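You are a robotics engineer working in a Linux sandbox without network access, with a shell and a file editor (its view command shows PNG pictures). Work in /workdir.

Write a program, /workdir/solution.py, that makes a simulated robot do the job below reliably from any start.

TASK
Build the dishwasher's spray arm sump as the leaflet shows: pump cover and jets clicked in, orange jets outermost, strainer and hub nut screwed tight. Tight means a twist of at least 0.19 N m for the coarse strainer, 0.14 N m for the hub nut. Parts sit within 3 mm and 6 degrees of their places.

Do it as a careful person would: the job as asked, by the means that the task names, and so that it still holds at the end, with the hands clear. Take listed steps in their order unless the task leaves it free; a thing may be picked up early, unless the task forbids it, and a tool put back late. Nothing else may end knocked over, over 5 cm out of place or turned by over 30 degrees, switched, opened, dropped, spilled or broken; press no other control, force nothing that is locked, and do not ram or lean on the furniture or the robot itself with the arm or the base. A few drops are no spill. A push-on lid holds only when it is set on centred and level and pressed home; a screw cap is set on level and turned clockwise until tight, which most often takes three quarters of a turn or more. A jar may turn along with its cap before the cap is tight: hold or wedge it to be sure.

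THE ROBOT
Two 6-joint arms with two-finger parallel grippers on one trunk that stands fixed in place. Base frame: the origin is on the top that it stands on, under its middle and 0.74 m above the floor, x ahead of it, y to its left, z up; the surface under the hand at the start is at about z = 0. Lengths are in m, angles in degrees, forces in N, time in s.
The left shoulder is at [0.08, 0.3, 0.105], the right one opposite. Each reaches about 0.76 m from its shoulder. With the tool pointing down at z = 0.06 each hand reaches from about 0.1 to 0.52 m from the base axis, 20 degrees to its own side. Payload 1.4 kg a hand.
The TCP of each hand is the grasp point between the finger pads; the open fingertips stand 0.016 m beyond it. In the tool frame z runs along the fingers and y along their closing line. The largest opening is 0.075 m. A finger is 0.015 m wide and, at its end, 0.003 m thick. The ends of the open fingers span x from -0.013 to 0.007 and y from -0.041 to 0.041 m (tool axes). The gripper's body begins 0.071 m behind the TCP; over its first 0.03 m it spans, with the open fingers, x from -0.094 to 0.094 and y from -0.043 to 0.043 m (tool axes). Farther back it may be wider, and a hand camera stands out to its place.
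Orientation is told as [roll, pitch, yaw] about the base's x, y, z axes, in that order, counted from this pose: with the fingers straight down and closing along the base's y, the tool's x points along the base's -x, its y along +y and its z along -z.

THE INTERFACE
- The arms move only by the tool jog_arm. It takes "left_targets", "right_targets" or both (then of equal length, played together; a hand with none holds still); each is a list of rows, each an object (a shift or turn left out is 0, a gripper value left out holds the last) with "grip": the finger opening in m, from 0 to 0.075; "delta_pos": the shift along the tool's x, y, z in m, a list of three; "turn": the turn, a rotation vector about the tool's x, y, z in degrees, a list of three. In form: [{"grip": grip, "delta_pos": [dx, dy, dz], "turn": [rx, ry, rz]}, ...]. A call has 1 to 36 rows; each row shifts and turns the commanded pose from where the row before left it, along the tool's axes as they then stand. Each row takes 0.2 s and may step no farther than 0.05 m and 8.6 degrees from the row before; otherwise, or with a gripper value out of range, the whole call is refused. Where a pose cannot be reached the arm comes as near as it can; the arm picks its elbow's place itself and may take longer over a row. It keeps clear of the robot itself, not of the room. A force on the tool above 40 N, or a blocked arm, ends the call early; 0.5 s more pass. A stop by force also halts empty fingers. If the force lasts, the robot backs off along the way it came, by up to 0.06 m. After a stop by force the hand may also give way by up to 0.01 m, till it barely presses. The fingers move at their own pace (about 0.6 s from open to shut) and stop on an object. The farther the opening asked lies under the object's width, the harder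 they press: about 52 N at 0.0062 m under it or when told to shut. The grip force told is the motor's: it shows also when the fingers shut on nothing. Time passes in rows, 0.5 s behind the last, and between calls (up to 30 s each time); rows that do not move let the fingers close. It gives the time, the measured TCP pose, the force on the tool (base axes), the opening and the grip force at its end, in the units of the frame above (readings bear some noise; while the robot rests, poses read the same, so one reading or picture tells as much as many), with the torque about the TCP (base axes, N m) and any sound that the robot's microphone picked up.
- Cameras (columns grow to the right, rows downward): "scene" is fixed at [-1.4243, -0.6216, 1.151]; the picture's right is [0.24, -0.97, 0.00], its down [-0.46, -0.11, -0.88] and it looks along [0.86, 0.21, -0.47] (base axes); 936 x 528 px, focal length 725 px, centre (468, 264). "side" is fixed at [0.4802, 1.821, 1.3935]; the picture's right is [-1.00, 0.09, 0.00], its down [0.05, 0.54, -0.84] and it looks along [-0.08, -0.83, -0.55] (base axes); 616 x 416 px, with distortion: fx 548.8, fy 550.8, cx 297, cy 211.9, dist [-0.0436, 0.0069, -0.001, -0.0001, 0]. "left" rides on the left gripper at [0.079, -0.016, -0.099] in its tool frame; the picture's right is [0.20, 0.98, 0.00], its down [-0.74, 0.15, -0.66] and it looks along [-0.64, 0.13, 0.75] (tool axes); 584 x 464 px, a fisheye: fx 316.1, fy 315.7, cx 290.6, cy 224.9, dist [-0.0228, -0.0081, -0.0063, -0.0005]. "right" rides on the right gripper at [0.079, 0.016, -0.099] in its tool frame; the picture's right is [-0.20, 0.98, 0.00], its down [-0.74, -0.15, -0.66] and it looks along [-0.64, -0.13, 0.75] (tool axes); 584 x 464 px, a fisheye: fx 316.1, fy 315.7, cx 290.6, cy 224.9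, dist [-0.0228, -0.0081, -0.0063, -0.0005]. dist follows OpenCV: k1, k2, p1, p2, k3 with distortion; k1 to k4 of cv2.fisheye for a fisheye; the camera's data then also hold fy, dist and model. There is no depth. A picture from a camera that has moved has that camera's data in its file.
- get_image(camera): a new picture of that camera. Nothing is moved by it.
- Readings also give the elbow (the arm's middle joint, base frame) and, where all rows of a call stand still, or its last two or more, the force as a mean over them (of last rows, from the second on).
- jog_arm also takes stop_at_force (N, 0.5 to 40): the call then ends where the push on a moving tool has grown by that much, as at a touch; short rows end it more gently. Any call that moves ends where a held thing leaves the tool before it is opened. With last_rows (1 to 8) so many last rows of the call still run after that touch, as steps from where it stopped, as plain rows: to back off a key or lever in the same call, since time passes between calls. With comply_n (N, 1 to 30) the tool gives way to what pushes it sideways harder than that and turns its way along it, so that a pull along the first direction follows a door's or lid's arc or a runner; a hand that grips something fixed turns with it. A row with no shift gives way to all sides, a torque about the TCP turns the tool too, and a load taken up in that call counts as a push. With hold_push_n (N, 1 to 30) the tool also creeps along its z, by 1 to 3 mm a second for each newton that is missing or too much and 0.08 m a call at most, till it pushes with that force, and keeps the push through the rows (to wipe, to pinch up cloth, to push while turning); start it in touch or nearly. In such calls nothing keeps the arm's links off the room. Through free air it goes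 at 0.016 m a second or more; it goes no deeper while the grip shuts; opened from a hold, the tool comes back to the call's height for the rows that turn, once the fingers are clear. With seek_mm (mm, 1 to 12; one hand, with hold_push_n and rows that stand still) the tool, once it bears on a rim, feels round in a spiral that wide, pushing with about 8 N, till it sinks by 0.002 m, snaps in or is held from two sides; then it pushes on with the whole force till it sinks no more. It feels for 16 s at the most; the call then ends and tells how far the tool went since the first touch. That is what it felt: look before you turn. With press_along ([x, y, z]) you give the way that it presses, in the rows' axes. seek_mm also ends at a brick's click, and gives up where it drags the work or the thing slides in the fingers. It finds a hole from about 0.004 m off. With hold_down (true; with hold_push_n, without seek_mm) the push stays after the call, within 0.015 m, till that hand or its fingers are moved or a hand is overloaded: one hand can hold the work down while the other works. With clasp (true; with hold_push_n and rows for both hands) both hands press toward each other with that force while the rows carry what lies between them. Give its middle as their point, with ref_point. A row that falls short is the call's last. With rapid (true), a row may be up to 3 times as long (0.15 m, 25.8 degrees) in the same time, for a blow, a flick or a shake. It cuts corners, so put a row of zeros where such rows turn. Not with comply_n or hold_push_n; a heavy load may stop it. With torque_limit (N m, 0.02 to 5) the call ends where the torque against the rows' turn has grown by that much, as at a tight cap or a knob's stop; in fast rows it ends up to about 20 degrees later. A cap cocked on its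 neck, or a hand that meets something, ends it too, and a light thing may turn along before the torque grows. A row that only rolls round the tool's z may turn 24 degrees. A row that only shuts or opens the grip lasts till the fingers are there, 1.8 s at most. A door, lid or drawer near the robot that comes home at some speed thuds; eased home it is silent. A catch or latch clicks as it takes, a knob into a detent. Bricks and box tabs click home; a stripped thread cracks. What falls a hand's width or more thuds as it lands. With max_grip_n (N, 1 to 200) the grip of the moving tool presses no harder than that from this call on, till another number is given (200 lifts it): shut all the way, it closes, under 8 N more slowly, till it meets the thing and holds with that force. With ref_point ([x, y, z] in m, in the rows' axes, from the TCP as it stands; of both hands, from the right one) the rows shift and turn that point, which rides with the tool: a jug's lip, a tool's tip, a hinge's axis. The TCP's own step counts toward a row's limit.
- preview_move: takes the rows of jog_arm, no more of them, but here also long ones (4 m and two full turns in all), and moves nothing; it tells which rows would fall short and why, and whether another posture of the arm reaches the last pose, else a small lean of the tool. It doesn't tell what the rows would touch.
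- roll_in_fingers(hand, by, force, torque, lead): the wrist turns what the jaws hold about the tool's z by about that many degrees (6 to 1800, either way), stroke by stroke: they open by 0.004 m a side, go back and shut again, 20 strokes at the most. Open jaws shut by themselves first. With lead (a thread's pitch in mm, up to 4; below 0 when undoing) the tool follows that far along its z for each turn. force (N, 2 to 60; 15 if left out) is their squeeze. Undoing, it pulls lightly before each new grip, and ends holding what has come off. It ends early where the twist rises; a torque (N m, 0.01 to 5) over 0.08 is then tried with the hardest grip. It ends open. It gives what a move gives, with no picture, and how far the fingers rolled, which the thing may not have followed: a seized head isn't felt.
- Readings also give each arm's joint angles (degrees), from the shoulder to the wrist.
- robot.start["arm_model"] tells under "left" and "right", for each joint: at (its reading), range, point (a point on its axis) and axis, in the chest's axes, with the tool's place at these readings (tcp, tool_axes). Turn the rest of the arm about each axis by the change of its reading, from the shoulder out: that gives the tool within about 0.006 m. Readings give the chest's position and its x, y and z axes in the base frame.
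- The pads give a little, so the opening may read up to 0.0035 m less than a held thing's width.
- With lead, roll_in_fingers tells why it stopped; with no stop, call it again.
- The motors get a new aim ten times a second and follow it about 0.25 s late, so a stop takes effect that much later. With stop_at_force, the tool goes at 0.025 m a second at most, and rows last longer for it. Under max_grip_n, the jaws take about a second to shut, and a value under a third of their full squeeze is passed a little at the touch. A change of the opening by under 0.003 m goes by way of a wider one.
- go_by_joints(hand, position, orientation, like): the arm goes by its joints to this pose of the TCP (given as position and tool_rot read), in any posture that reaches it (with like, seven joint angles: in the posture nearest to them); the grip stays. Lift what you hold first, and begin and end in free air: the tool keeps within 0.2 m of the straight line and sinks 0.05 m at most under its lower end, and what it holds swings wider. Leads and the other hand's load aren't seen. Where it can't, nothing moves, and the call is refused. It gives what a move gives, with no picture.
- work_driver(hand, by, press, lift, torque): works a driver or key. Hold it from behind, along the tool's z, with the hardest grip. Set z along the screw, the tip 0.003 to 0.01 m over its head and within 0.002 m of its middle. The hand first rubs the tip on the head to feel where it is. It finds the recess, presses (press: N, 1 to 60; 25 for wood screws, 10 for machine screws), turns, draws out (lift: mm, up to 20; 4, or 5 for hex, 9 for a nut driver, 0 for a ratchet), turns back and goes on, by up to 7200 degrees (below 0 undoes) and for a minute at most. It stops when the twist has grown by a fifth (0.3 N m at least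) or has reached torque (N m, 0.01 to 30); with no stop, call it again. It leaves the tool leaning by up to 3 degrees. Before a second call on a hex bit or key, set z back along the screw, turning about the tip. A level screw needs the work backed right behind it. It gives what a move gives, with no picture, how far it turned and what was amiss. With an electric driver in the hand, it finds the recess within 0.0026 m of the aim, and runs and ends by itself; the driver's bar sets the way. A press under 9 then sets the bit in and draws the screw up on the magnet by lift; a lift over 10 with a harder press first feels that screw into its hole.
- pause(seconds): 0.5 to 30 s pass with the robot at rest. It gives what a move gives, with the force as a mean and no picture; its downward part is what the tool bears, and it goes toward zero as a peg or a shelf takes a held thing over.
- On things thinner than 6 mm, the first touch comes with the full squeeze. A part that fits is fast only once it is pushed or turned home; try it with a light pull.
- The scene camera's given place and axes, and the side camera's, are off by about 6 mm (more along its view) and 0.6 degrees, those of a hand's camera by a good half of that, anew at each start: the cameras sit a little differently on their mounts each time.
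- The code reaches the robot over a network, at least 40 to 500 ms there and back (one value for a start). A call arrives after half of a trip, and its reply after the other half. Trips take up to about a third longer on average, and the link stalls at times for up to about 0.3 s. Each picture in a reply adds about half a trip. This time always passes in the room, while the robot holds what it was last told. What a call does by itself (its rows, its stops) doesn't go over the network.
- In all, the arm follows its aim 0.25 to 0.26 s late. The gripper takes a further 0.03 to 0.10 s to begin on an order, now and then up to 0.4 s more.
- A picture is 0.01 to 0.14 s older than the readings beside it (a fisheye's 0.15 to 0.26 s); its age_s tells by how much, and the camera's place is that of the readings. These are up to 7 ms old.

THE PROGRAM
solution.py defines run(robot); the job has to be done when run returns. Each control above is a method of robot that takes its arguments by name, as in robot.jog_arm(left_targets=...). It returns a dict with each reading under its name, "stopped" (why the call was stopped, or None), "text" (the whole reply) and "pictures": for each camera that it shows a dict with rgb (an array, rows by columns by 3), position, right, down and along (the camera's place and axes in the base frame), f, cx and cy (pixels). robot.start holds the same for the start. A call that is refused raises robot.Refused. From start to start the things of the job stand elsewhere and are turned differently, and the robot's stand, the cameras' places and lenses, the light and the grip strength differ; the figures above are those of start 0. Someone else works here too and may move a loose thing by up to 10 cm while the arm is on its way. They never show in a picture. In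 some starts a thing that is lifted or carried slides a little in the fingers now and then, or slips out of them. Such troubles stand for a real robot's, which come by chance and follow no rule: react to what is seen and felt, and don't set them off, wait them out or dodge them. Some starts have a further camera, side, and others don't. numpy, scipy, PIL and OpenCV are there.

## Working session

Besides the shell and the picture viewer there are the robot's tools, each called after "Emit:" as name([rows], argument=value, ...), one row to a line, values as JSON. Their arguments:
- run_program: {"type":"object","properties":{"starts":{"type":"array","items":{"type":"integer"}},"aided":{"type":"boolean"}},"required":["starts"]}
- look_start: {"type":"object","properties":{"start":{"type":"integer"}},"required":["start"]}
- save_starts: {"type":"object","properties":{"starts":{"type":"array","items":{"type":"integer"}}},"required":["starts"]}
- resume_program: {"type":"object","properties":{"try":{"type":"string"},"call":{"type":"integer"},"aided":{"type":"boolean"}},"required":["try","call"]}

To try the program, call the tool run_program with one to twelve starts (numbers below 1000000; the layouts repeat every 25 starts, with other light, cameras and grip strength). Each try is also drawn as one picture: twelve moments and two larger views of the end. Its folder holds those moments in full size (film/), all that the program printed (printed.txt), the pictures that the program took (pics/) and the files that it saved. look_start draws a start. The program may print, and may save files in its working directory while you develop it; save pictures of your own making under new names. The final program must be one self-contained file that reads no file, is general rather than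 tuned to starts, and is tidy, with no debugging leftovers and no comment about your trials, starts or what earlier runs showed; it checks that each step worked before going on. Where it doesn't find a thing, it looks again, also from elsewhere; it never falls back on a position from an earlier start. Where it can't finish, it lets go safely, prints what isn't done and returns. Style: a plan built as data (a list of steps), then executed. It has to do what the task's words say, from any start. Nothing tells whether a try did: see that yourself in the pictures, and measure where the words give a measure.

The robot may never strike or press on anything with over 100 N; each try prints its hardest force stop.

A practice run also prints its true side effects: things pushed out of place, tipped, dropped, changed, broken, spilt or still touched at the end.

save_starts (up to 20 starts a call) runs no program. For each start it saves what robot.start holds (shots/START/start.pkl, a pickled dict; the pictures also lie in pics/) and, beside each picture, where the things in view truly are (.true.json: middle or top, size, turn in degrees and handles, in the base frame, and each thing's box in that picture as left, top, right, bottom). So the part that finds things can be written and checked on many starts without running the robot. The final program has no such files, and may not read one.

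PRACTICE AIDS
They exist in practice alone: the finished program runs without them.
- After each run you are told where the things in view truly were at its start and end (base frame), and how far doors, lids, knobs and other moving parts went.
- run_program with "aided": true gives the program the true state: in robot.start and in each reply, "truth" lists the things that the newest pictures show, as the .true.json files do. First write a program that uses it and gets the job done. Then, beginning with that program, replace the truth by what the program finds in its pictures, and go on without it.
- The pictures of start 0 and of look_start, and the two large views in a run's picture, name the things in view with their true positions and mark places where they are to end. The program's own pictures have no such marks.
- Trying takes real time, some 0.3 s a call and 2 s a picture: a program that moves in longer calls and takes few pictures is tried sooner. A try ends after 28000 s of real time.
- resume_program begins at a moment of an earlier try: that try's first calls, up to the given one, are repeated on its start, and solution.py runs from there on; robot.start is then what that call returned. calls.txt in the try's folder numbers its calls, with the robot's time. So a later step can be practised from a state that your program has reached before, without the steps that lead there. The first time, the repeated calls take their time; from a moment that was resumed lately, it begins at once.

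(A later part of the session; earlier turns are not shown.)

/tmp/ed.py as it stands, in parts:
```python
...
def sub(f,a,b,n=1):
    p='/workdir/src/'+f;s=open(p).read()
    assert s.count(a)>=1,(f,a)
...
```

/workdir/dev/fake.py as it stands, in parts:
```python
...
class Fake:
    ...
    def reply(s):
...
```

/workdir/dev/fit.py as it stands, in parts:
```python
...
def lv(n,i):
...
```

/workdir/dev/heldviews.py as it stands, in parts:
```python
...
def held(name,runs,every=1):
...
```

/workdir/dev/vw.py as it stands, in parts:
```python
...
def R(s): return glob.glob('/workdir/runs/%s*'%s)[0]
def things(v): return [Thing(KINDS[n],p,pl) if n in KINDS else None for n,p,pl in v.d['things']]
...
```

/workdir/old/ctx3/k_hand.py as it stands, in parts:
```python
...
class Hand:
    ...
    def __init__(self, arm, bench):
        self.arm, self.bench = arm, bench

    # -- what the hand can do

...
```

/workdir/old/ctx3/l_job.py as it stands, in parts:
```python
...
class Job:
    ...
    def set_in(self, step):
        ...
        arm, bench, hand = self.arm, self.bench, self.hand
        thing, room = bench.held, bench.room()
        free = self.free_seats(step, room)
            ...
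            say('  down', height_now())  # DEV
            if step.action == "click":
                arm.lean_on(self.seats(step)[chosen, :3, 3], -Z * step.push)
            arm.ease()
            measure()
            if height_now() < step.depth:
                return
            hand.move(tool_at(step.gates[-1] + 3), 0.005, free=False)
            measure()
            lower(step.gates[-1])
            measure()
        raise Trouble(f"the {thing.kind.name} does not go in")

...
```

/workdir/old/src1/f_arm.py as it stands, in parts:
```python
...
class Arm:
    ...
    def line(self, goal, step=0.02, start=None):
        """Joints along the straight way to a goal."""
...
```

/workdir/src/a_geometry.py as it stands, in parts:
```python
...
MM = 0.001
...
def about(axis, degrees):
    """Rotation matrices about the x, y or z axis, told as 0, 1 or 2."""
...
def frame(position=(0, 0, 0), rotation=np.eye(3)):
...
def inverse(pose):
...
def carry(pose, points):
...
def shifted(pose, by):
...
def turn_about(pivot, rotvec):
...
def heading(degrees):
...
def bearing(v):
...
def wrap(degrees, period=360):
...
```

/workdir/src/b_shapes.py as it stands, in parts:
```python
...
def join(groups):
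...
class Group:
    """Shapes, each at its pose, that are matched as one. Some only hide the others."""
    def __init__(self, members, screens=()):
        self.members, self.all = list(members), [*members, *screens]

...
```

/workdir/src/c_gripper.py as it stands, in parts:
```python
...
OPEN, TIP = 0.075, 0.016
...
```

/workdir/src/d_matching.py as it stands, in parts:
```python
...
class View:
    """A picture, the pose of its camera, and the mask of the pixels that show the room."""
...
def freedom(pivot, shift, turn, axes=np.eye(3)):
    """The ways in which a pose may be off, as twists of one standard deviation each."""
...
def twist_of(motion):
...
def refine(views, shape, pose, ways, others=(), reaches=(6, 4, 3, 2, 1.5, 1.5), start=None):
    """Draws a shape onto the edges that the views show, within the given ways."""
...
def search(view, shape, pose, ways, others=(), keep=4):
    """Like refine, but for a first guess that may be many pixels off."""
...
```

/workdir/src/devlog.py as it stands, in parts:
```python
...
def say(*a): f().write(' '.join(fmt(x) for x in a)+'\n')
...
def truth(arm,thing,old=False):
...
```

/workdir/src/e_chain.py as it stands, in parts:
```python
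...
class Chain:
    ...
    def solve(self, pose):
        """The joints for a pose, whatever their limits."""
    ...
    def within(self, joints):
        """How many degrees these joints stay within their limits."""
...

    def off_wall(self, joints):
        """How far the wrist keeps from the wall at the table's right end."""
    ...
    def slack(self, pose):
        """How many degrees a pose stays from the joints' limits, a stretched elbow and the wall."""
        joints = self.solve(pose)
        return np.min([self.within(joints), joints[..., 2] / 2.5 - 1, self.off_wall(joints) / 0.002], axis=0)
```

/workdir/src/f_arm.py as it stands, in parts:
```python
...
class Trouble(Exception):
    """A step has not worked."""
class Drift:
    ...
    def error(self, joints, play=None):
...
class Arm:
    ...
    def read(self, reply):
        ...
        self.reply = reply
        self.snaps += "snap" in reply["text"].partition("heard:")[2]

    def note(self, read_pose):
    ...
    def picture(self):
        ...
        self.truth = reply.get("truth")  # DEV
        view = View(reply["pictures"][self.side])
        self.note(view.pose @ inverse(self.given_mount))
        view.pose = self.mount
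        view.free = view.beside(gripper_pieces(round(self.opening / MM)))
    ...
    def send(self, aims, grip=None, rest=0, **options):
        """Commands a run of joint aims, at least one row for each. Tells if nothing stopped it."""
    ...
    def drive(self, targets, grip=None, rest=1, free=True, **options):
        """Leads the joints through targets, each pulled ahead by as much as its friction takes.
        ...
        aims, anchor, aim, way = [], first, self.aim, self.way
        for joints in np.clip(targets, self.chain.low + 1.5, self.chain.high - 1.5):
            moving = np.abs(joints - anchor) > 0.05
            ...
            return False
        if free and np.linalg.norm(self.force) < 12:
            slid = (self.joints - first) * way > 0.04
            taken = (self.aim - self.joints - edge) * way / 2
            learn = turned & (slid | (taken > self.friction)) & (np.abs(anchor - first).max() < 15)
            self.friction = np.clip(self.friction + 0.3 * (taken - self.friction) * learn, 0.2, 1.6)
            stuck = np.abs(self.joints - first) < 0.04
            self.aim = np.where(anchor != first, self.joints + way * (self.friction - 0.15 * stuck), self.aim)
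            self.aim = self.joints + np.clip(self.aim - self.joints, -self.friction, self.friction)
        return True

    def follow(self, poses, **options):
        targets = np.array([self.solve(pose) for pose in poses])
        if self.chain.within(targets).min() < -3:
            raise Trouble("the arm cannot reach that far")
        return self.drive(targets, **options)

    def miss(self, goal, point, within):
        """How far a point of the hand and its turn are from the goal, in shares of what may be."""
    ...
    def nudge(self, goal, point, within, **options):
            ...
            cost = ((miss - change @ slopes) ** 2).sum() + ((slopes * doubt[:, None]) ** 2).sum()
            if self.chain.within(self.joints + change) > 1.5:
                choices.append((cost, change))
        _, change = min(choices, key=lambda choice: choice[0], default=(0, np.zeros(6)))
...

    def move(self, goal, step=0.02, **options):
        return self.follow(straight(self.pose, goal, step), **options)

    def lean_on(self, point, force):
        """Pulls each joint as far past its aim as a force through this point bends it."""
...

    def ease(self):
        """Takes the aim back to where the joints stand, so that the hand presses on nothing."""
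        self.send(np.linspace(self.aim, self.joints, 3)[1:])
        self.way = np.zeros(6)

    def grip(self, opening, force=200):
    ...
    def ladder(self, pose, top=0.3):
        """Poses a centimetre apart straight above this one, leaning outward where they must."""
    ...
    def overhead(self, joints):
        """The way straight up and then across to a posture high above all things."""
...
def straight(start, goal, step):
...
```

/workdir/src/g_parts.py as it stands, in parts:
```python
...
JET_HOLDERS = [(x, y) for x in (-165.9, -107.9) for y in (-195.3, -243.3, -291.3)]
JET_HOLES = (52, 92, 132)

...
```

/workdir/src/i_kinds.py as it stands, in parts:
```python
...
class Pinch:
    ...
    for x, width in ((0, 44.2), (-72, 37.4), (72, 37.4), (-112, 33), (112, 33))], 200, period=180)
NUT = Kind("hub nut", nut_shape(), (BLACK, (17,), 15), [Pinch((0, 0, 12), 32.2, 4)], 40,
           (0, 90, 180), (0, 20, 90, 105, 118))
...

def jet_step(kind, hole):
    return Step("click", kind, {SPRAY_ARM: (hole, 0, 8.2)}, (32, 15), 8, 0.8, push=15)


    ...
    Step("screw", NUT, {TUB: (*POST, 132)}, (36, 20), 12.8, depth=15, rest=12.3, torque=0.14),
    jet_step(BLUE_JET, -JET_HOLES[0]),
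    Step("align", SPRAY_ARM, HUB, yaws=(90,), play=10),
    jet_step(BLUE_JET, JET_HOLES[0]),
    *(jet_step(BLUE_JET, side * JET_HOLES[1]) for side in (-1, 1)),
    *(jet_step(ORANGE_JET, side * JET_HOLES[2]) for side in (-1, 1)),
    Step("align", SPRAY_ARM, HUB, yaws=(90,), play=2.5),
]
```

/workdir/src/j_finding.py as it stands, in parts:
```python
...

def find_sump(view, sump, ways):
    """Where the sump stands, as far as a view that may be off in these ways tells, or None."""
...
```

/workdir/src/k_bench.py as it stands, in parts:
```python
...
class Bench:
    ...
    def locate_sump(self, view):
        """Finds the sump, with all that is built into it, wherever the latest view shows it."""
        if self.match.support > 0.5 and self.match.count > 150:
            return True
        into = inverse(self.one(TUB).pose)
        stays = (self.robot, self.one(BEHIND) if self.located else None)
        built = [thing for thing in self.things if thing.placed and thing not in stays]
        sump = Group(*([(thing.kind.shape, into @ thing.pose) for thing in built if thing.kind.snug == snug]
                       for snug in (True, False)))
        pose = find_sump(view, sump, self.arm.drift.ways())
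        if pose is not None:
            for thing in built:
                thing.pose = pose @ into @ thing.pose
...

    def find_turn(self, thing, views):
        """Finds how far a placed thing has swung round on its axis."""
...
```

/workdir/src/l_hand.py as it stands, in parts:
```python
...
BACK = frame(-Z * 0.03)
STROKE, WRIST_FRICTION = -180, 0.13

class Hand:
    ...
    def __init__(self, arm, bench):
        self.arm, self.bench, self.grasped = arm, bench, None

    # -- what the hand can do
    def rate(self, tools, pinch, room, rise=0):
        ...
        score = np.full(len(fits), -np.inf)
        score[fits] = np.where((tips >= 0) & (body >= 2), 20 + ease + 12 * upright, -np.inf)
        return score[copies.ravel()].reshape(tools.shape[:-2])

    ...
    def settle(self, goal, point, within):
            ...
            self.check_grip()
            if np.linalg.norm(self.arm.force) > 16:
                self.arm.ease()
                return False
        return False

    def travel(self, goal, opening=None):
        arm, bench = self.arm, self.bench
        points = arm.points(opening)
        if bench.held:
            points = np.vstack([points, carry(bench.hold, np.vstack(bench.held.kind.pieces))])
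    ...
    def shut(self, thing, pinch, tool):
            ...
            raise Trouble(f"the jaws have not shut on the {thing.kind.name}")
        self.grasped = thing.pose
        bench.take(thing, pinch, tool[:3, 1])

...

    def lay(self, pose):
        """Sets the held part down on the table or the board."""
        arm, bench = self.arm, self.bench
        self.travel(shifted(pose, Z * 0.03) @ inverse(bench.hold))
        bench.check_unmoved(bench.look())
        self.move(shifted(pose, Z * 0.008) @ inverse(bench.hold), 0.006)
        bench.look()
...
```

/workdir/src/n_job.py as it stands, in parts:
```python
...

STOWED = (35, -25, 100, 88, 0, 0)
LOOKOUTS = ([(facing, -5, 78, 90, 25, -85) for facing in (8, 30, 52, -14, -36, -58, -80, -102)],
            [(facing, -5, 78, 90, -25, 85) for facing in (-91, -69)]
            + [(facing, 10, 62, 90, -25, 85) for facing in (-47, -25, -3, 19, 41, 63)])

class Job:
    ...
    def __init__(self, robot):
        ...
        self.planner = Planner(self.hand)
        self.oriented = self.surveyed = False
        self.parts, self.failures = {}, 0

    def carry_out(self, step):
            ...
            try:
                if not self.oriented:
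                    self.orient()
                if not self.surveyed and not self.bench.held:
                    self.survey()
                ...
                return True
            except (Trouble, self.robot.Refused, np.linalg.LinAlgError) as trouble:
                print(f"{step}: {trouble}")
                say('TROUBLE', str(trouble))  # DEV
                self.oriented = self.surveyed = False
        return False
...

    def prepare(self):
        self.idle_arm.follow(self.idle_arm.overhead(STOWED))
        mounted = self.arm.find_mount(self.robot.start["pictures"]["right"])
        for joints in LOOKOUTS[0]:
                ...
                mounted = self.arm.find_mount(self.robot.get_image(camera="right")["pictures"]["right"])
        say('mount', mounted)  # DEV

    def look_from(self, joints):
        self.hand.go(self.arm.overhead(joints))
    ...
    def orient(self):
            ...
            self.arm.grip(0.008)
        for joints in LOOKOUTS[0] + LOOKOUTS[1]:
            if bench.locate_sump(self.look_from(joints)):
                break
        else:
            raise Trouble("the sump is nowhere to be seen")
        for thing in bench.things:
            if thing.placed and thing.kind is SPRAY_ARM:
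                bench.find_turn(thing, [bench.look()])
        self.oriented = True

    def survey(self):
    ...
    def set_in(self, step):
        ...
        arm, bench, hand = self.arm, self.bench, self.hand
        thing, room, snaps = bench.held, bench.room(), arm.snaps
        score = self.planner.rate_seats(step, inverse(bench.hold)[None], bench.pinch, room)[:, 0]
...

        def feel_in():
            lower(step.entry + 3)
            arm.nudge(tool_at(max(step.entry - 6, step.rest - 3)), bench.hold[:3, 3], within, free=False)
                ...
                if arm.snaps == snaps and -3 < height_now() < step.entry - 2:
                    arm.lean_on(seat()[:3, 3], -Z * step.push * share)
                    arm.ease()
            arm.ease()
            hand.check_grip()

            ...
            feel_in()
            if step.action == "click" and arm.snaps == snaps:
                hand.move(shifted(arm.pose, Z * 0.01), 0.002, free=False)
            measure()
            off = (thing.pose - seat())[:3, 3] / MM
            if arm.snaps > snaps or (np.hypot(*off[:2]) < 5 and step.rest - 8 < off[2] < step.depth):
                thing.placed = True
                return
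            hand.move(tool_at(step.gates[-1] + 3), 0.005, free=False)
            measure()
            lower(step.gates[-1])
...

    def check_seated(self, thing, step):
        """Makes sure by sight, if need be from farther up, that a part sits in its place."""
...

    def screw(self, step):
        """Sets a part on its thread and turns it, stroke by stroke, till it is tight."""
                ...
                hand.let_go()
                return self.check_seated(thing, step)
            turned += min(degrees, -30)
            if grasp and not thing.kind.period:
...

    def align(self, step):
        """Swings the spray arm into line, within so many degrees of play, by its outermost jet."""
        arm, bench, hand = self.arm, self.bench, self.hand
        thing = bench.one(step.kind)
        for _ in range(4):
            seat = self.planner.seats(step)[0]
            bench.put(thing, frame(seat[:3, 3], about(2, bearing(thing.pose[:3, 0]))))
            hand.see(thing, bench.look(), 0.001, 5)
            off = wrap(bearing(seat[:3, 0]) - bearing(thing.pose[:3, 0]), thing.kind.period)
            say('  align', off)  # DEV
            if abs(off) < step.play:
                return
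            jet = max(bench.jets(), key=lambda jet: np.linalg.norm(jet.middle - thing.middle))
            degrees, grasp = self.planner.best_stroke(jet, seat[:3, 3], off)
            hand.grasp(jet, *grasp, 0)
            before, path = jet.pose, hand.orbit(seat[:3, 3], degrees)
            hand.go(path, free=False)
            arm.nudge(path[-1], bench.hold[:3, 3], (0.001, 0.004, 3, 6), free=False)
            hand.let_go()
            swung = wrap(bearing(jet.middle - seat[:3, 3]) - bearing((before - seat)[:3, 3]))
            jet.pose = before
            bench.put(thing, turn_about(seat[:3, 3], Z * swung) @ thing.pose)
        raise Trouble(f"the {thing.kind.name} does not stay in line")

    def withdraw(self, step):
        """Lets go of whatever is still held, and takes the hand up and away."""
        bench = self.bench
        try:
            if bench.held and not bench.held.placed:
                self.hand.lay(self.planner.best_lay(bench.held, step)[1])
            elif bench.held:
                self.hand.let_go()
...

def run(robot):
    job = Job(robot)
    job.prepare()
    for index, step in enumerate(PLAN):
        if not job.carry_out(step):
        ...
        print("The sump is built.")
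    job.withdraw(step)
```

```bash
cd /workdir && cat /tmp/ed.py && cat > /tmp/e1.py <<'E'
import sys;sys.path.insert(0,'/tmp')
from ed import sub
S='/workdir/src/'
# chain
sub(S+'e_chain.py','''    def off_wall(self, joints):''','''    def clip(self, joints):
        """The joints held within their limits. An arm that is too short still points at its goal."""
        bend = np.maximum(self.low[2] + 1.5 - joints[..., 2:3], 0)
        return np.clip(joints + bend * [0, -0.5, 1, -0.5, 0, 0], self.low + 1.5, self.high - 1.5)

    def off_wall(self, joints):''')
sub(S+'e_chain.py','''        """How many degrees a pose stays from the joints' limits, a stretched elbow and the wall."""
        joints = self.solve(pose)
        return np.min([self.within(joints), joints[..., 2] / 2.5 - 1, self.off_wall(joints) / 0.002], axis=0)''',
'''        """How many degrees a pose stays from the joints' limits and a stretched elbow; 2 mm from the
        wall or the arm's own base count as one."""
        joints, wrist = self.solve(pose), pose[..., :2, :3] @ self.wrist + pose[..., :2, 3]
        room = np.minimum(self.off_wall(joints), np.linalg.norm(wrist - self.base[:2], axis=-1) - 0.128)
        return np.min([self.within(joints), joints[..., 2] / 2.5 - 1, room / 0.002], axis=0)''')
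# arm
sub(S+'f_arm.py','''        self.snaps += "snap" in reply["text"].partition("heard:")[2]
''','''        self.listen(reply)

    def listen(self, reply):
        """Counts the parts that have snapped in, less those that have popped out again."""
        heard = reply["text"].partition("heard:")[2].partition("\\n")[0]
        self.snaps += heard.count("snap") - heard.count("pop")
''')
sub(S+'f_arm.py','''        view = View(reply["pictures"][self.side])
        self.note(''','''        view = View(reply["pictures"][self.side])
        self.listen(reply)
        self.note(''')
sub(S+'f_arm.py','np.clip(targets, self.chain.low + 1.5, self.chain.high - 1.5):','self.chain.clip(targets):')
sub(S+'f_arm.py','''        if free and np.linalg.norm(self.force) < 12:
            slid = (self.joints - first) * way > 0.04
            taken = (self.aim - self.joints - edge) * way / 2
            learn = turned & (slid | (taken > self.friction)) & (np.abs(anchor - first).max() < 15)
            self.friction = np.clip(self.friction + 0.3 * (taken - self.friction) * learn, 0.2, 1.6)
            stuck = np.abs(self.joints - first) < 0.04
            self.aim = np.where(anchor != first, self.joints + way * (self.friction - 0.15 * stuck), self.aim)
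            self.aim = self.joints + np.clip(self.aim - self.joints, -self.friction, self.friction)
        return True

    def follow(self, poses, **options):
        targets = np.array([self.solve(pose) for pose in poses])
        if self.chain.within(targets).min() < -3:
            raise Trouble("the arm cannot reach that far")
        return self.drive(targets, **options)
''','''        if free and not self.strained():
            moved, lag, led = self.joints - first, self.aim - self.joints, anchor != first
            taken = (lag - edge) * way / 2
            learn = turned & ((moved * way > 0.04) | (taken > self.friction)) & (np.abs(anchor - first).max() < 15)
            self.friction = np.clip(self.friction + 0.3 * (taken - self.friction) * learn, 0.2, 1.6)
            strayed = ~led & (np.abs(moved) > 0.2)
            self.way = np.where(strayed, np.sign(moved), way)
            lag = np.where(led | strayed, self.way * (self.friction - 0.15 * (np.abs(moved) < 0.04)), lag)
            self.aim = self.joints + np.clip(lag, -self.friction, self.friction)
        return True

    def strained(self):
        """Tells if the force is more than the joints' friction can account for."""
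        return np.linalg.norm(self.force) > 16

    def follow(self, poses, **options):
        targets = self.chain.clip(np.array([self.solve(pose) for pose in poses]))
        for joints, pose in zip(targets, poses):
            if gap(self.drift.error(joints) @ self.chain.pose(joints), pose)[0] > 0.025:
                raise Trouble("the arm cannot reach that far")
        return self.drive(targets, **options)
''')
sub(S+'f_arm.py','''            if self.chain.within(self.joints + change) > 1.5:
                choices.append((cost, change))''','''            spare = self.chain.within(self.joints + change)
            if spare > 1.5:
                choices.append((cost + max(0, 8 - spare) ** 2 / 4, change))''')
sub(S+'f_arm.py','''    def ease(self):
        """Takes the aim back to where the joints stand, so that the hand presses on nothing."""
        self.send(np.linspace(self.aim, self.joints, 3)[1:])
        self.way = np.zeros(6)
''','''    def ease(self, keep=0):
        """Takes the aim back toward where the joints stand, so that the hand presses on nothing.
        It may keep a share of the pull that friction takes, to be sure not to pull the other way."""
        lag = np.clip(self.aim - self.joints, -keep * self.friction, keep * self.friction)
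        self.send(np.linspace(self.aim, self.joints + lag, 3)[1:])
        self.way = np.zeros(6)
''')
sub(S+'f_arm.py','''    def move(self, goal, step=0.02, **options):
        return self.follow(straight(self.pose, goal, step), **options)

''','')
# hand
sub(S+'l_hand.py','''            if np.linalg.norm(self.arm.force) > 16:''','''            if self.arm.strained():''')
sub(S+'l_hand.py','''        self.arm, self.bench, self.grasped = arm, bench, None
''','''        self.arm, self.bench = arm, bench
        self.grasped, self.misses = None, []
''')
sub(S+'l_hand.py','''        score[fits] = np.where((tips >= 0) & (body >= 2), 20 + ease + 12 * upright, -np.inf)
''','''        for miss in self.misses:
            near = np.linalg.norm(poses[:, :3, 3] - miss[:3, 3], axis=1) < 0.025
            ease -= 20 * (near & ((poses[:, :3, :3] * miss[:3, :3]).sum((1, 2)) > 2.8))
        score[fits] = np.where((tips >= 0) & (body >= 2), np.maximum(20 + ease + 12 * upright, 1), -np.inf)
''')
sub(S+'l_hand.py','''        arm, bench = self.arm, self.bench
        for _ in range(2):
            bench.sight(thing, bench.look(thing), 0.001, 1, 0.0005)''','''        """Brings the fingers round a part and shuts them. A grasp that fails is shunned afterwards."""
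        arm, bench = self.arm, self.bench
        self.misses.append(thing.pose @ tool)
        for _ in range(2):
            bench.sight(thing, bench.look(thing), 0.001, 1, 0.0005)''')
sub(S+'l_hand.py','''        self.grasped = thing.pose
        bench.take''','''        self.misses.pop()
        self.grasped = thing.pose
        bench.take''')
sub(S+'l_hand.py','''    def lay(self, pose):
        """Sets the held part down on the table or the board."""
        arm, bench = self.arm, self.bench
        self.travel(shifted(pose, Z * 0.03) @ inverse(bench.hold))
        bench.check_unmoved(bench.look())
''','''    def lay(self, pose, wary=True):
        """Sets the held part down on the table or the board."""
        arm, bench = self.arm, self.bench
        self.travel(shifted(pose, Z * 0.03) @ inverse(bench.hold))
        if wary:
            bench.check_unmoved(bench.look())
''')
sub(S+'l_hand.py','''        arm.ease()
        arm.grip(bench.pinch.opening)

    def let_go(self):
        self.release()
        self.move(self.arm.pose @ BACK, 0.008)
''','''        arm.ease(0.8)
        arm.grip(bench.pinch.opening)

    def let_go(self):
        """Opens the jaws and draws them back, as far as the joints allow."""
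        self.release()
        start, *path = self.arm.pose, *straight(self.arm.pose, self.arm.pose @ BACK, 0.008)
        self.go([start] + [pose for pose in path if self.arm.chain.within(self.arm.solve(pose)) > 0])

    def push(self, thing, tool, degrees):
        """Swings a thing round its upright axis, by a touch of the fingertips from the side."""
        arm, bench, run_up = self.arm, self.bench, RUN_UP * np.sign(degrees)

        def tool_at(angle):
            return turn_about(thing.middle, Z * angle) @ thing.pose @ tool

        self.travel(arm.ladder(tool_at(-run_up))[:3][-1], POKE.opening)
        bench.sight(thing, bench.look(), 0.001, 1)
        self.move(tool_at(-run_up), 0.005)
        self.settle(tool_at(-run_up), Z * TIP, (0.002, 0.002, 3, 4))
        self.go([tool_at(angle) for angle in np.linspace(-run_up, degrees, int(abs(degrees) / 2) + 5)[1:]])
        self.move(tool_at(degrees - run_up), 0.004)
''')
sub(S+'l_hand.py','STROKE, WRIST_FRICTION = -180, 0.13','STROKE, RUN_UP, WRIST_FRICTION = -180, 4, 0.13')
# kinds / plan
sub(S+'i_kinds.py','''NUT = Kind("hub nut"''','''POKE = Pinch((112, 0, 9.5), 0, 0, leans=range(-45, 46, 5))
NUT = Kind("hub nut"''')
sub(S+'i_kinds.py','''def jet_step(kind, hole):
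    return Step("click", kind, {SPRAY_ARM: (hole, 0, 8.2)}, (32, 15), 8, 0.8, push=15)
''','''def jet_steps(kind, hole):
    """A pair of jets, for which the spray arm must first lie about in line."""
    return [Step("align", SPRAY_ARM, HUB, yaws=(90,), play=7)] + [
        Step("click", kind, {SPRAY_ARM: (x, 0, 8.2)}, (32, 15), 8, 0.8, push=15) for x in (-hole, hole)]
''')
sub(S+'i_kinds.py','''    jet_step(BLUE_JET, -JET_HOLES[0]),
    Step("align", SPRAY_ARM, HUB, yaws=(90,), play=10),
    jet_step(BLUE_JET, JET_HOLES[0]),
    *(jet_step(BLUE_JET, side * JET_HOLES[1]) for side in (-1, 1)),
    *(jet_step(ORANGE_JET, side * JET_HOLES[2]) for side in (-1, 1)),
    Step("align", SPRAY_ARM, HUB, yaws=(90,), play=2.5),''','''    *jet_steps(BLUE_JET, JET_HOLES[0]),
    *jet_steps(BLUE_JET, JET_HOLES[1]),
    *jet_steps(ORANGE_JET, JET_HOLES[2]),
    Step("align", SPRAY_ARM, HUB, yaws=(90,), play=2.5),''')
# planner
open(S+'m_choosing.py','a').write('''
    def best_push(self, thing, degrees):
        """Where the fingertips touch the spray arm's side, to swing it by the most of so many degrees."""
        hand, pivot, sense = self.hand, thing.middle, np.sign(degrees)
        points = carry(POKE.tools, hand.arm.points(POKE.opening))
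        beside = np.where(points[..., 2] < thing.kind.height, sense * points[..., 1], -1).max(1)
        tools = shifted(POKE.tools, -Y * sense * (beside[:, None] + ARM_SIDE * MM))
        tools = np.vstack([tools, turn_about(np.zeros(3), Z * 180) @ tools])
        starts = turn_about(pivot, -Z * sense * RUN_UP) @ thing.pose @ tools
        score = hand.rate(starts, POKE, self.bench.room(), 0.02)
        tools, score = tools[score > 0], score[score > 0]
        if len(tools):
            reach = hand.stroke(thing.pose @ tools, POKE, self.bench.room(thing, *self.bench.jets()), pivot, degrees)
            best = np.argmax((reach + score) * (reach > 0))
            if reach[best]:
                return tools[best], reach[best] * sense
        raise Trouble(f"the hand has no room to push the {thing.kind.name}")
''')
sub(S+'g_parts.py','JET_HOLES = (52, 92, 132)','JET_HOLES, ARM_SIDE = (52, 92, 132), 16.2')
E
python3 /tmp/e1.py; grep -n "arm.move\|\.move(" src/*.py | grep -v "hand.move\|self.move" ; grep -n "HUES\|GREY" src/*.py | head -20
```

```text
import re
def sub(f,a,b,n=1):
    p='/workdir/src/'+f;s=open(p).read()
    assert s.count(a)>=1,(f,a)
    assert s.count(a)==n or n==0,(f,a,s.count(a))
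    open(p,'w').write(s.replace(a,b))
src/b_shapes.py:9:WHITE, BLACK, GREY = (0.8, -0.5, -0.5), (-0.8, -0.4, -0.4), (-0.15, -0.8, -0.8)
src/b_shapes.py:15:HUES = {WHITE: ((0.2, -0.5, -0.6), (9, -0.12, -0.15)), GREY: ((-0.8, -0.5, -0.6), (0.45, -0.15, -0.2)),
src/d_matching.py:80:        return cv2.inRange(self.tone - wood, *HUES[paint]) > 0
src/g_parts.py:21:                (outer, RIM, (Z, side), GREY, LIGHT), (inner, RIM, (Z, -side), LIGHT, LIGHT),
src/g_parts.py:22:                (outer, BOARD, (side, -Z), GREY, None)):
src/i_kinds.py:77:TUB = Kind("tub", tub_shape(), (GREY, (80, 125), 55), period=360, snug=True)
src/i_kinds.py:79:CUP = Kind("cup", cup_shape(), (GREY, (26,), 85))
src/i_kinds.py:88:SCREEN = Kind("steel screen", screen_shape(), (GREY, (119, 74), 8), [Traceback (most recent call last):
  File "/tmp/e1.py", line 5, in <module>
    sub(S+'e_chain.py','''    def off_wall(self, joints):''','''    def clip(self, joints):
    ~~~^^^^^^^^^^^^^^^^^^^^^^^^^^^^^^^^^^^^^^^^^^^^^^^^^^^^^^^^^^^^^^^^^^^^^^^^^^^^^^^^^^^^
            """The joints held within their limits. An arm that is too short still points at its goal."""
            ^^^^^^^^^^^^^^^^^^^^^^^^^^^^^^^^^^^^^^^^^^^^^^^^^^^^^^^^^^^^^^^^^^^^^^^^^^^^^^^^^^^^^^^^^^^^^
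    ...<2 lines>...
    
    
        def off_wall(self, joints):''')
        ^^^^^^^^^^^^^^^^^^^^^^^^^^^^^^^
  File "/tmp/ed.py", line 3, in sub
    p='/workdir/src/'+f;s=open(p).read()
                          ~~~~^^^
FileNotFoundError: [Errno 2] No such file or directory: '/workdir/src//workdir/src/e_chain.py'
```

```bash
cd /workdir && sed -i "s#^S='/workdir/src/'#S=''#; s#open(S+'m_choosing.py','a')#open('/workdir/src/m_choosing.py','a')#" /tmp/e1.py && python3 /tmp/e1.py && cat > /tmp/e2.py <<'E'
import sys;sys.path.insert(0,'/tmp')
from ed import sub
s=open('/workdir/src/j_finding.py').read()
s=s[:s.index('def find_sump')]+'''def find_sump(view, sump, ways, last=None):
    """Where the sump stands, as far as a view that may be off in these ways tells, or None.
    If it was seen before, it is sought there and within a push of there."""
    floor = np.zeros(GRID.shape[:2])
    if last is not None:
        floor -= MM * (np.linalg.norm(GRID - last[:3, 3], axis=-1) > 0.13)
    guesses = [frame(spot, about(2, yaw + turn))
               for spot, yaw in islice(spots([view], TUB, floor), 3) for turn in (0, 180)]
    if last is not None:
        guesses = [last] + [guess for guess in guesses if guess[:3, 0] @ last[:3, 0] > 0]
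    places = []
    for guess in guesses:
        free = np.vstack([freedom(guess[:3, 3], (0.012, 0.012, 0), (0, 0, 4)) * (guess is not last), ways])
        match = search(view, sump, guess, free)
        say('  sump', guess is last, match.support, int(match.count), match.pose[:3, 3] * 1000, bearing(match.pose[:3, 0]))  # DEV
        if match.support > 0.45 and match.count > 90:
            amounts = np.linalg.lstsq(free.T, twist_of(match.pose @ inverse(guess)), rcond=None)[0]
            pose = last if guess is last else screw(amounts[:6] @ free[:6]) @ guess
            places.append((match.count * (1.15 if guess is last else 1), pose))
            if match.support > 0.7:
                break
    return max(places, key=lambda place: place[0], default=(0, None))[1]
'''
open('/workdir/src/j_finding.py','w').write(s)
sub('k_bench.py','''        if self.match.support > 0.5 and self.match.count > 150:
            return True
        into = inverse(self.one(TUB).pose)
        stays = (self.robot, self.one(BEHIND) if self.located else None)
        built = [thing for thing in self.things if thing.placed and thing not in stays]
        sump = Group(*([(thing.kind.shape, into @ thing.pose) for thing in built if thing.kind.snug == snug]
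                       for snug in (True, False)))
        pose = find_sump(view, sump, self.arm.drift.ways())
        if pose is not None:
''','''        last = self.one(TUB).pose
        into, stays = inverse(last), (self.robot, self.one(BEHIND) if self.located else None)
        built = [thing for thing in self.things if thing.placed and thing not in stays]
        sump = Group((thing.kind.shape, into @ thing.pose) for thing in built
                     if thing.kind not in (SPRAY_ARM, BLUE_JET, ORANGE_JET))
        pose = find_sump(view, sump, self.arm.drift.ways(), last if self.located else None)
        if pose is not None and pose is not last:
''')
sub('b_shapes.py','''        self.members, self.all = list(members), [*members, *screens]''','''        self.members = list(members)
        self.all = [*self.members, *screens]''')
s=open('/workdir/src/k_bench.py').read()
s=s[:s.index('    def find_turn')]+'''    def find_turn(self, thing, view):
        """Finds how far a placed thing has swung round on its axis. Tells if the view shows it."""
        ways = np.vstack([freedom(thing.middle, 0.001, (0.2, 0.2, 5)), self.arm.drift.ways()])
        match = max((refine([view], thing.kind.shape, turn_about(thing.middle, Z * yaw) @ thing.pose, ways,
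                            self.screens(thing, *self.jets()), (8, 6, 4, 3, 2, 1.5))
                     for yaw in range(-90, 90, 6)), key=merit)
        say('  turn', match.support, int(match.count), bearing(match.pose[:3, 0]), devlog.truth(self.arm, thing))  # DEV
        seen = match.support > 0.4 and match.count > 40
        if seen:
            yaw = bearing(match.pose[:3, 0]) - bearing(thing.pose[:3, 0])
            self.put(thing, turn_about(thing.middle, Z * yaw) @ thing.pose)
        return seen
'''
open('/workdir/src/k_bench.py','w').write(s)

sub('n_job.py','''STOWED = (35, -25, 100, 88, 0, 0)
''','''STOWED = (35, -25, 100, 88, 0, 0)
VANTAGES = ([(facing, -5, 78, 90, 25, -85) for facing in (0, 12, -14)]
            + [(facing, 10, 62, 90, -25, 85) for facing in (35, 20)])
''')
sub('n_job.py','''        self.oriented = self.surveyed = False
        self.parts,''','''        self.prepared = self.oriented = self.surveyed = False
        self.parts,''')
sub('n_job.py','''                if not self.oriented:
                    self.orient()
''','''                if not self.prepared:
                    self.prepare()
                if not self.oriented:
                    self.orient()
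''')
sub('n_job.py','''            except (Trouble, self.robot.Refused, np.linalg.LinAlgError) as trouble:
                print(f"{step}: {trouble}")
                say('TROUBLE', str(trouble))  # DEV
''','''            except Exception as trouble:
                print(f"{step}: {trouble}")
                say('TROUBLE', str(trouble), '' if isinstance(trouble, Trouble) else __import__('traceback').format_exc())  # DEV
''')
sub('n_job.py','''    def prepare(self):
''','''    def prepare(self):
        """Puts the left arm out of the way, and finds how the right hand's camera sits."""
''')
sub('n_job.py','''        say('mount', mounted)  # DEV
''','''        say('mount', mounted)  # DEV
        self.prepared = True
''')
sub('n_job.py','''        for joints in LOOKOUTS[0] + LOOKOUTS[1]:
            if bench.locate_sump(self.look_from(joints)):
                break
        else:
            raise Trouble("the sump is nowhere to be seen")
        for thing in bench.things:
            if thing.placed and thing.kind is SPRAY_ARM:
                bench.find_turn(thing, [bench.look()])
        self.oriented = True
''','''        lookouts = VANTAGES if bench.located else VANTAGES + LOOKOUTS[0] + LOOKOUTS[1]
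        if not any(bench.locate_sump(self.look_from(joints)) for joints in lookouts):
            raise Trouble("the sump is nowhere to be seen")
        for thing in bench.things:
            if thing.placed and thing.kind is SPRAY_ARM:
                bench.find_turn(thing, bench.look())
        self.oriented = True
''')
sub('n_job.py','''                arm.ease()
                measure()  # DEV
''','''                arm.ease()
''')
sub('n_job.py','''                    arm.lean_on(seat()[:3, 3], -Z * step.push * share)
                    arm.ease()
            arm.ease()
''','''                    arm.lean_on(seat()[:3, 3], -Z * step.push * share)
                    arm.ease(0.8)
            arm.ease(0.8)
''')
sub('n_job.py','''            if step.action == "click" and arm.snaps == snaps:
                hand.move(shifted(arm.pose, Z * 0.01), 0.002, free=False)
            measure()
            off = (thing.pose - seat())[:3, 3] / MM
            if arm.snaps > snaps or (np.hypot(*off[:2]) < 5 and step.rest - 8 < off[2] < step.depth):
                thing.placed = True
                return
            hand.move(tool_at(step.gates[-1] + 3), 0.005, free=False)
''','''            if step.action == "click":
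                thing.placed = arm.snaps > snaps
            else:
                measure()
                off = (thing.pose - seat())[:3, 3] / MM
                thing.placed = np.hypot(*off[:2]) < 5 and step.rest - 8 < off[2] < step.depth
            if thing.placed:
                return
            hand.move(shifted(arm.pose, Z * 0.008), 0.002, free=False)
            hand.move(tool_at(step.gates[-1] + 3), 0.005, free=False)
''')
s=open('/workdir/src/n_job.py').read()
a,b=s.index('    def check_seated'),s.index('    def screw(')
s=s[:a]+'''    def to_seat(self, thing, step):
        """Takes a part to sit in its place, turned as it is."""
        seats = self.planner.seats(step)
        turn = seats[0, :3, :3] if step.kind is SCREEN else about(2, bearing(thing.pose[:3, 0]))
        self.bench.put(thing, frame(seats[0, :3, 3], turn))

    def seen_seated(self, thing, step, depth):
        """Tells if a part is seen to sit in its place, from here or from farther off. None if unseen."""
        arm, bench, seated = self.arm, self.bench, None
        for attempt in range(4):
            if attempt:
                self.hand.go(arm.ladder(arm.pose)[:5] if attempt == 1 else arm.overhead(VANTAGES[attempt - 2]))
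            self.to_seat(thing, step)
            seat = thing.pose
            if bench.sight(thing, bench.look(thing), 0.0015, 2, 0.002):
                off = (thing.pose - seat)[:3, 3] / MM
                say('  SEATED', off)  # DEV
                seated = np.hypot(*off[:2]) < 4 and off[2] < depth
                if seated:
                    return True
                if bench.match.support > 0.6 and bench.match.count > 100 and attempt:
                    return False
        return seated

    # -- the actions

    def placed_part(self, step):
        thing = self.parts.get(step)
        return thing if thing and thing.placed else None

    def insert(self, step):
        """Sets a part in, lets go of it and sees that it has gone down into its place."""
        if not self.placed_part(step):
            self.fetch(step)
            self.set_in(step)
            self.hand.let_go()
        thing = self.parts[step]
        if not self.seen_seated(thing, step, step.depth + 0.5):
            thing.placed = False
            raise Trouble(f"the {thing.kind.name} does not sit in its place")

    def click(self, step):
        """Presses a part in till it is heard to snap, and lets go without its popping out."""
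        if not self.placed_part(step):
            thing = self.fetch(step)
            self.set_in(step)
            snaps = self.arm.snaps
            try:
                self.hand.let_go()
            finally:
                thing.placed = self.arm.snaps >= snaps
            if not thing.placed:
                raise Trouble(f"the {thing.kind.name} has popped out again")
        self.to_seat(self.parts[step], step)

'''+s[b:]
a,b=s.index('    def align('),s.index('def run(robot)')
s=s[:a]+'''    def align(self, step):
        """Pushes the spray arm round till it lies in line, within so many degrees of play."""
        bench = self.bench
        thing = bench.one(step.kind)
        for _ in range(8):
            self.to_seat(thing, step)
            if not any(bench.find_turn(thing, self.look_from(joints)) for joints in VANTAGES):
                raise Trouble(f"the {thing.kind.name} is not to be seen")
            off = wrap(bearing(self.planner.seats(step)[0, :3, 0]) - bearing(thing.pose[:3, 0]), 180)
            say('  align', off)  # DEV
            if abs(off) < step.play:
                return
            tool, degrees = self.planner.best_push(thing, off)
            self.hand.push(thing, tool, degrees)
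            bench.put(thing, turn_about(thing.middle, Z * degrees) @ thing.pose)
        raise Trouble(f"the {thing.kind.name} does not stay in line")

    def withdraw(self):
        """Puts back whatever is still held, and takes the hand up and away."""
        bench, hand = self.bench, self.hand
        try:
            if bench.held and bench.held.placed:
                hand.let_go()
            elif bench.held:
                hand.lay(hand.grasped, wary=False)
            hand.go(self.arm.overhead(LOOKOUTS[0][4]))
        except (Trouble, self.robot.Refused) as trouble:
            print(f"While withdrawing: {trouble}")


'''+s[b:]
s=s.replace('    job.prepare()\n','').replace('job.withdraw(step)','job.withdraw()')
open('/workdir/src/n_job.py','w').write(s)
sub('n_job.py','''                return self.check_seated(thing, step)
''','''                if self.seen_seated(thing, step, 4) is False:
                    raise Trouble(f"the {thing.kind.name} is tight, but does not sit in its place")
                return
''')
E
python3 /tmp/e2.py; sed -n '/def screw/,/def align/p' src/n_job.py; cat dev/fit.py | head -60; cat /tmp/sm.py
```

```text
    def screw(self, step):
        """Sets a part on its thread and turns it, stroke by stroke, till it is tight."""
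        arm, bench, hand = self.arm, self.bench, self.hand
        if not self.placed_part(step):
            self.fetch(step)
            self.set_in(step)
        thing, grasp, turned = self.parts[step], None, 0
        while turned > -3600:
            pivot = self.planner.seats(step)[0, :3, 3]
            if not bench.held:
                thing.stand(pivot, bearing(thing.pose[:3, 0]))
                degrees, grasp = self.planner.best_stroke(thing, pivot, STROKE)
                hand.grasp(thing, *grasp, 0)
            elif not grasp:
                degrees = -hand.stroke(arm.pose[None], bench.pinch, bench.room(), pivot, STROKE)[0]
            if hand.twist(pivot, degrees, step.torque):
                hand.let_go()
                if self.seen_seated(thing, step, 4) is False:
                    raise Trouble(f"the {thing.kind.name} is tight, but does not sit in its place")
                return
            turned += min(degrees, -30)
            if grasp and not thing.kind.period:
                hand.wind_back(pivot, degrees, *grasp)
            else:
                hand.let_go()
                thing.stand(pivot, bearing(thing.pose[:3, 0]))
                bench.sight(thing, bench.look(thing), 0.001, 8, 0.002)
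            say('  AFTER', turned, thing.middle * 1000)  # DEV
        raise Trouble(f"the {thing.kind.name} does not come tight")

    def align(self, step):
"""offline: fit model sizes and per-view poses to pictures"""
import sys;sys.path.insert(0,'/workdir/src')
from ld import *
from d_matching import *
def vis_mask(view,shape,pose,others=()):
    eye=carry(inverse(pose),view.eye);e=shape.edges(eye);pts=carry(pose,e.point)
    keep=view.shows(view.project(pts))&~shape.hides(e.point,eye)
    for o,op in others: keep&=~o.hides(carry(inverse(op),pts),carry(inverse(op),view.eye),.0003)
    return e,keep,eye
def bundle(build,P,free,items,reaches=(4,3,2,2,1.5,1.5),sig=3.,verbose=True):
    """items: dict(view,pose,ways,arg[,others,group]); poses of a group share their amounts"""
    P=dict(P);P0=dict(P);n=len(free);off={};N=n
    for i,it in enumerate(items):
        g=it.setdefault('group',('own',i))
        if g not in off: off[g]=N;N+=len(it['ways'])
    am=np.zeros(N)
    for reach in reaches:
        cache={};Js=[];os_=[];cs=[]
        for it in items:
            a=it.get('arg');o=off[it['group']];k=len(it['ways'])
            if a not in cache: cache[a]=[build(P,a)]+[build({**P,f:P[f]+1e-3},a) for f in free]
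            sh=cache[a];now=screw(am[o:o+k]@it['ways'])@it['pose'];v=it['view'];it['now']=now
            e,keep,eye=vis_mask(v,sh[0],now,it.get('others',()))
            it['n']=keep.sum()
            if not keep.any(): continue
            ek=Edges(*(c[keep] for c in e));px,nr=v.trace(ek,now);of,cl=v.find(px,nr,ek.paint,reach)
            J=np.zeros((len(px),N));J[:,o:o+k]=(pixel_motion(v,carry(now,ek.point),it['ways'])*nr).sum(2).T
            for j in range(n):
                e2=sh[1+j].edges(eye)
                if len(e2.point)==len(e.point): J[:,j]=((v.project(carry(now,e2.point[keep]))-px)*nr).sum(1)/1e-3*sig
            Js.append(J);os_.append(of);cs.append(cl);it['sup']=(np.minimum(2*cl,1)*np.exp(-of**2/2)).mean()
        J,of,cl=map(np.concatenate,(Js,os_,cs));left=of
        for _ in range(4):
            w=cl/(1+(left/(.45*reach))**2)**2/(.6*reach)**2
            H=J.T@(J*w[:,None])+np.eye(N);st=np.linalg.solve(H,J.T@(w*of)-am);left=of-J@st
        am+=st
        for j,f in enumerate(free): P[f]=P0[f]+am[j]*sig
    sd=np.sqrt(np.diag(np.linalg.inv(H)))
    for it in items:
        o=off[it['group']];it['am']=am[o:o+len(it['ways'])];it['now']=screw(it['am']@it['ways'])@it['pose']
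    if verbose: print(' '.join('%s=%.2f(%.2f)'%(f,P[f],sd[j]*sig) for j,f in enumerate(free)));print('support',np.round([it.get('sup',0) for it in items],2).tolist()[:70])
    return P
def draw(view,things,s=2,box=None,gamma=1,others=(),mask=False):
    im=view.rgb[...,::-1].copy()
    if gamma!=1: im=(255*(im/255.)**gamma).astype(np.uint8)
    if mask: im[~view.free]=im[~view.free]//2+np.array([60,0,60],np.uint8)
    im=cv2.resize(im,None,fx=s,fy=s,interpolation=cv2.INTER_CUBIC)
    for shape,pose in things:
        e=view.visible(shape,pose,others)
        if not len(e.point): continue
        px,nr=view.trace(e,pose);of,cl=view.find(px,nr,e.paint,1.5)
        for p,o,c in zip(px,of,cl):
            cv2.circle(im,tuple(int(round(((q+.5)*s-.5)*16)) for q in p),18,(0,255,0) if c>.2 and abs(o)<1 else (0,0,255),-1,cv2.LINE_AA,4)
    if box is not None:
        x0,y0,x1,y1=[int(max(0,b)*s) for b in box];im=im[y0:y1,x0:x1]
    return np.ascontiguousarray(im)
DOWN=np.diag([-1.,1,-1])
def tool(r,h): return frame(r[h+'_position'],Rotation.from_euler('xyz',r[h+'_tool_rot'],degrees=True).as_matrix()@DOWN)
from c_gripper import *
def cover_up(v,p): v.free=v.beside(p)
from fake import Fake
import os;os.chdir('/tmp/fk_start0')
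import t5,n_job
n_job.Job.ATTEMPTS=1
t5.run(Fake(0))
```

```bash
cd /workdir && cat > /tmp/e3.py <<'E'
import sys;sys.path.insert(0,'/tmp')
from ed import sub
sub('n_job.py','thing, room, snaps = bench.held, bench.room(), arm.snaps','thing, room = bench.held, bench.room()')
sub('n_job.py','        def feel_in():\n','        def feel_in(snaps):\n')
sub('n_job.py','''            feel_in()
''','''            snaps = arm.snaps
            feel_in(snaps)
''')
E
python3 /tmp/e3.py; cat > dev/reloc.py <<'E'
"""re-finding the sump in logged views after a pretended push"""
from vw import *
from fake import Fake
import n_job,j_finding,k_bench,devlog,time,os
from n_job import *
os.chdir('/tmp');L=[]
j_finding.say=k_bench.say=lambda *a:L.append(' '.join(devlog.fmt(x) for x in a))
rng=np.random.default_rng(1)
for spec in sys.argv[1:]:
    r,n=spec.split(':');v=lv(R(r),int(n));o=[]
    for k in range(4):
        job=Job(Fake(0));b=job.bench;T=[t for t in things(v) if t];b.things=[b.robot]+T;b.located=True
        job.arm.drift.ways=lambda:v.d['ways']
        true=b.one(TUB).pose.copy()
        M=shifted(turn_about(true[:3,3],Z*rng.normal()*4),heading([0,90,rng.uniform(0,360),rng.uniform(0,360)][k])*[0,.03,.09,.05][k]) if k else np.eye(4)
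        for t in T:
            if t.placed and t.kind is not BEHIND: t.pose=M@t.pose
        L.clear();t0=time.time();ok=b.locate_sump(v);d,a=gap(b.one(TUB).pose,true)
        o.append('%s %.1fmm %.1fdeg %.1fs %s'%(ok,d*1000,a,time.time()-t0,[' '.join(l.split()[2:4]) for l in L if l.startswith('  sump')]))
    print(spec,*o,sep='\n  ')
E
dev/py reloc.py 016_start101:844 016_start101:672 016_start101:853 016_start122:531 016_start104:407 016_start104:908 016_start104:80
cat > /tmp/fork.py <<'E'
from ds import *
from fake import Fake
import n_job,m_choosing,devlog,time,os
from n_job import *
os.chdir('/tmp')
job=Job(Fake(0));b=job.bench;ch=job.arm.chain
for t in b.things[1:]: t.pose=J
for step in PLAN[:9]:
    b.things.append(Thing(step.kind,job.planner.seats(step)[0],True))
arm=b.one(SPRAY_ARM);pivot=arm.pose[:3,3]
for jets in (0,1):
  if jets:
    for step in PLAN[9:]:
        if step.action=='click': b.things.append(Thing(step.kind,job.planner.seats(step)[0],True))
  for yaw in (range(0,180,15) if not jets else (80,86,94,100)):
    b.put(arm,frame(pivot,about(2,yaw)));off=wrap(90-yaw,180) or 3;t0=time.time()
    try:
        tool,deg=job.planner.best_push(arm,off);P=arm.pose@tool
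        print(yaw,off,round(deg),'tip',(carry(tool,Z*TIP)*1000).round(),'z',P[:3,2].round(2),'joints',ch.solve(P).round(),'%.1fs'%(time.time()-t0))
    except Trouble as e: print(yaw,off,e)
E
dev/py /tmp/fork.py
```

```text
016_start101:844
  True 0.0mm 0.0deg 1.9s ['0.47 396', '0.47 403', '0.20 214', '0.16 116']
  True 0.7mm 0.1deg 2.1s ['0.20 176', '0.47 403', '0.20 206', '0.16 116']
  True 0.7mm 0.1deg 1.6s ['0.13 117', '0.47 403', '0.20 206', '0.18 143']
  True 0.7mm 0.1deg 1.5s ['0.20 146', '0.47 403', '0.16 165', '0.16 116']
016_start101:672
  True 0.0mm 0.0deg 2.5s ['0.46 368', '0.16 144', '0.25 218', '0.21 183']
  False 30.0mm 1.2deg 2.3s ['0.21 175', '0.25 218', '0.16 142', '0.21 183']
  False 90.0mm 2.9deg 1.7s ['0.20 138', '0.18 169', '0.25 218']
  False 50.0mm 2.4deg 1.5s ['0.18 159', '0.25 218', '0.23 172']
016_start101:853
  True 0.0mm 0.0deg 1.9s ['0.51 337', '0.21 200', '0.20 164', '0.24 197']
  False 30.0mm 3.1deg 2.1s ['0.26 138', '0.21 200', '0.21 168', '0.24 197']
  False 90.0mm 1.1deg 1.1s ['0.22 190', '0.21 203']
  False 50.0mm 10.8deg 1.5s ['0.24 181', '0.27 211', '0.20 164']
016_start122:531
  True 0.0mm 0.0deg 2.0s ['0.50 459', '0.42 381', '0.23 166', '0.31 319']
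  True 1.2mm 0.1deg 2.4s ['0.27 269', '0.51 464', '0.27 186', '0.20 214']
  True 1.1mm 0.1deg 2.7s ['0.21 195', '0.51 463', '0.22 185', '0.21 196']
  False 50.0mm 1.5deg 2.5s ['0.21 184', '0.42 381', '0.23 189', '0.23 166']
016_start104:407
  True 0.0mm 0.0deg 0.4s ['0.72 378']
  False 30.0mm 2.7deg 1.5s ['0.22 144', '0.22 210', '0.18 144', '0.18 72']
  False 90.0mm 0.7deg 1.4s ['0.22 91', '0.21 106', '0.20 87', '0.22 146']
  False 50.0mm 2.7deg 2.1s ['0.23 123', '0.22 202', '0.21 106', '0.20 87']
016_start104:908
  False 0.0mm 0.0deg 2.6s ['0.40 337', '0.40 334', '0.20 205', '0.20 141']
  False 30.0mm 0.4deg 3.2s ['0.24 202', '0.41 344', '0.21 212', '0.20 142']
  False 90.0mm 2.0deg 2.6s ['0.19 125', '0.23 184', '0.40 334', '0.20 139']
  False 50.0mm 1.3deg 1.9s ['0.21 165', '0.40 334', '0.19 191', '0.17 113']
016_start104:80
  True 0.0mm 0.0deg 0.5s ['0.78 504']
  True 0.7mm 0.1deg 1.4s ['0.15 94', '0.25 219', '0.78 504']
  True 0.7mm 0.1deg 1.7s ['0.15 79', '0.21 186', '0.20 151', '0.78 504']
  True 0.7mm 0.1deg 1.4s ['0.05 25', '0.25 219', '0.78 504']
0 -90.0 -90 tip [-112.  -23.    9.] z [ 0.1  0.5 -0.9] joints [13. -1. 90. 76. 26. 58.] 0.1s
15 75.0 75 tip [-112.   25.    9.] z [ 0.4 -0.2 -0.9] joints [ 34.   0.  88.  77. -27. -60.] 0.0s
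30 60.0 60 tip [-112.   25.    9.] z [ 0.4 -0.2 -0.9] joints [ 25.  -0.  88.  78. -20. -53.] 0.0s
45 45.0 45 tip [-112.   25.   10.] z [ 0.2 -0.1 -1. ] joints [ 15.   5.  81.  81.  -7. -29.] 0.0s
60 30.0 30 tip [-112.   23.    9.] z [ 0.5 -0.1 -0.9] joints [ 14.  -5.  94.  64. -14. -26.] 0.0s
75 15.0 15 tip [-112.   24.    9.] z [ 0.4 -0.  -0.9] joints [ 7.  3. 85. 67. -3. -6.] 0.0s
90 3 3 tip [-112.   24.   10.] z [ 0.2  0.1 -1. ] joints [ 4. 19. 64. 82.  3. 10.] 0.0s
105 -15.0 -15 tip [112.  24.   9.] z [ 0.4  0.  -0.9] joints [ 38.  22.  61.  76. -15. -35.] 0.0s
120 -30.0 -30 tip [112.  23.   9.] z [ 0.5  0.1 -0.9] joints [ 38.   9.  80.  63. -11. -20.] 0.0s
135 -45.0 -45 tip [112.  23.  10.] z [ 0.2  0.2 -0.9] joints [33. 11. 75. 74.  4. 12.] 0.0s
150 -60.0 -60 tip [112.  24.   9.] z [ 0.3  0.3 -0.9] joints [29.  1. 87. 68.  7. 14.] 0.0s
165 -75.0 -75 tip [112.  24.   9.] z [ 0.2  0.4 -0.9] joints [23. -1. 89. 72. 15. 34.] 0.0s
80 10.0 10 tip [-112.   24.    9.] z [ 0.4  0.  -0.9] joints [ 5.  5. 83. 67. -0. -0.] 0.0s
86 4.0 4 tip [-112.   25.   10.] z [ 0.2  0.1 -1. ] joints [ 4. 17. 66. 82.  5. 21.] 0.0s
94 -4.0 -4 tip [112.  24.   9.] z [ 0.4 -0.1 -0.9] joints [ 38.  30.  49.  84. -18. -46.] 0.0s
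100 -10.0 -10 tip [112.  24.   9.] z [ 0.4 -0.  -0.9] joints [ 38.  26.  56.  79. -17. -40.] 0.0s
```

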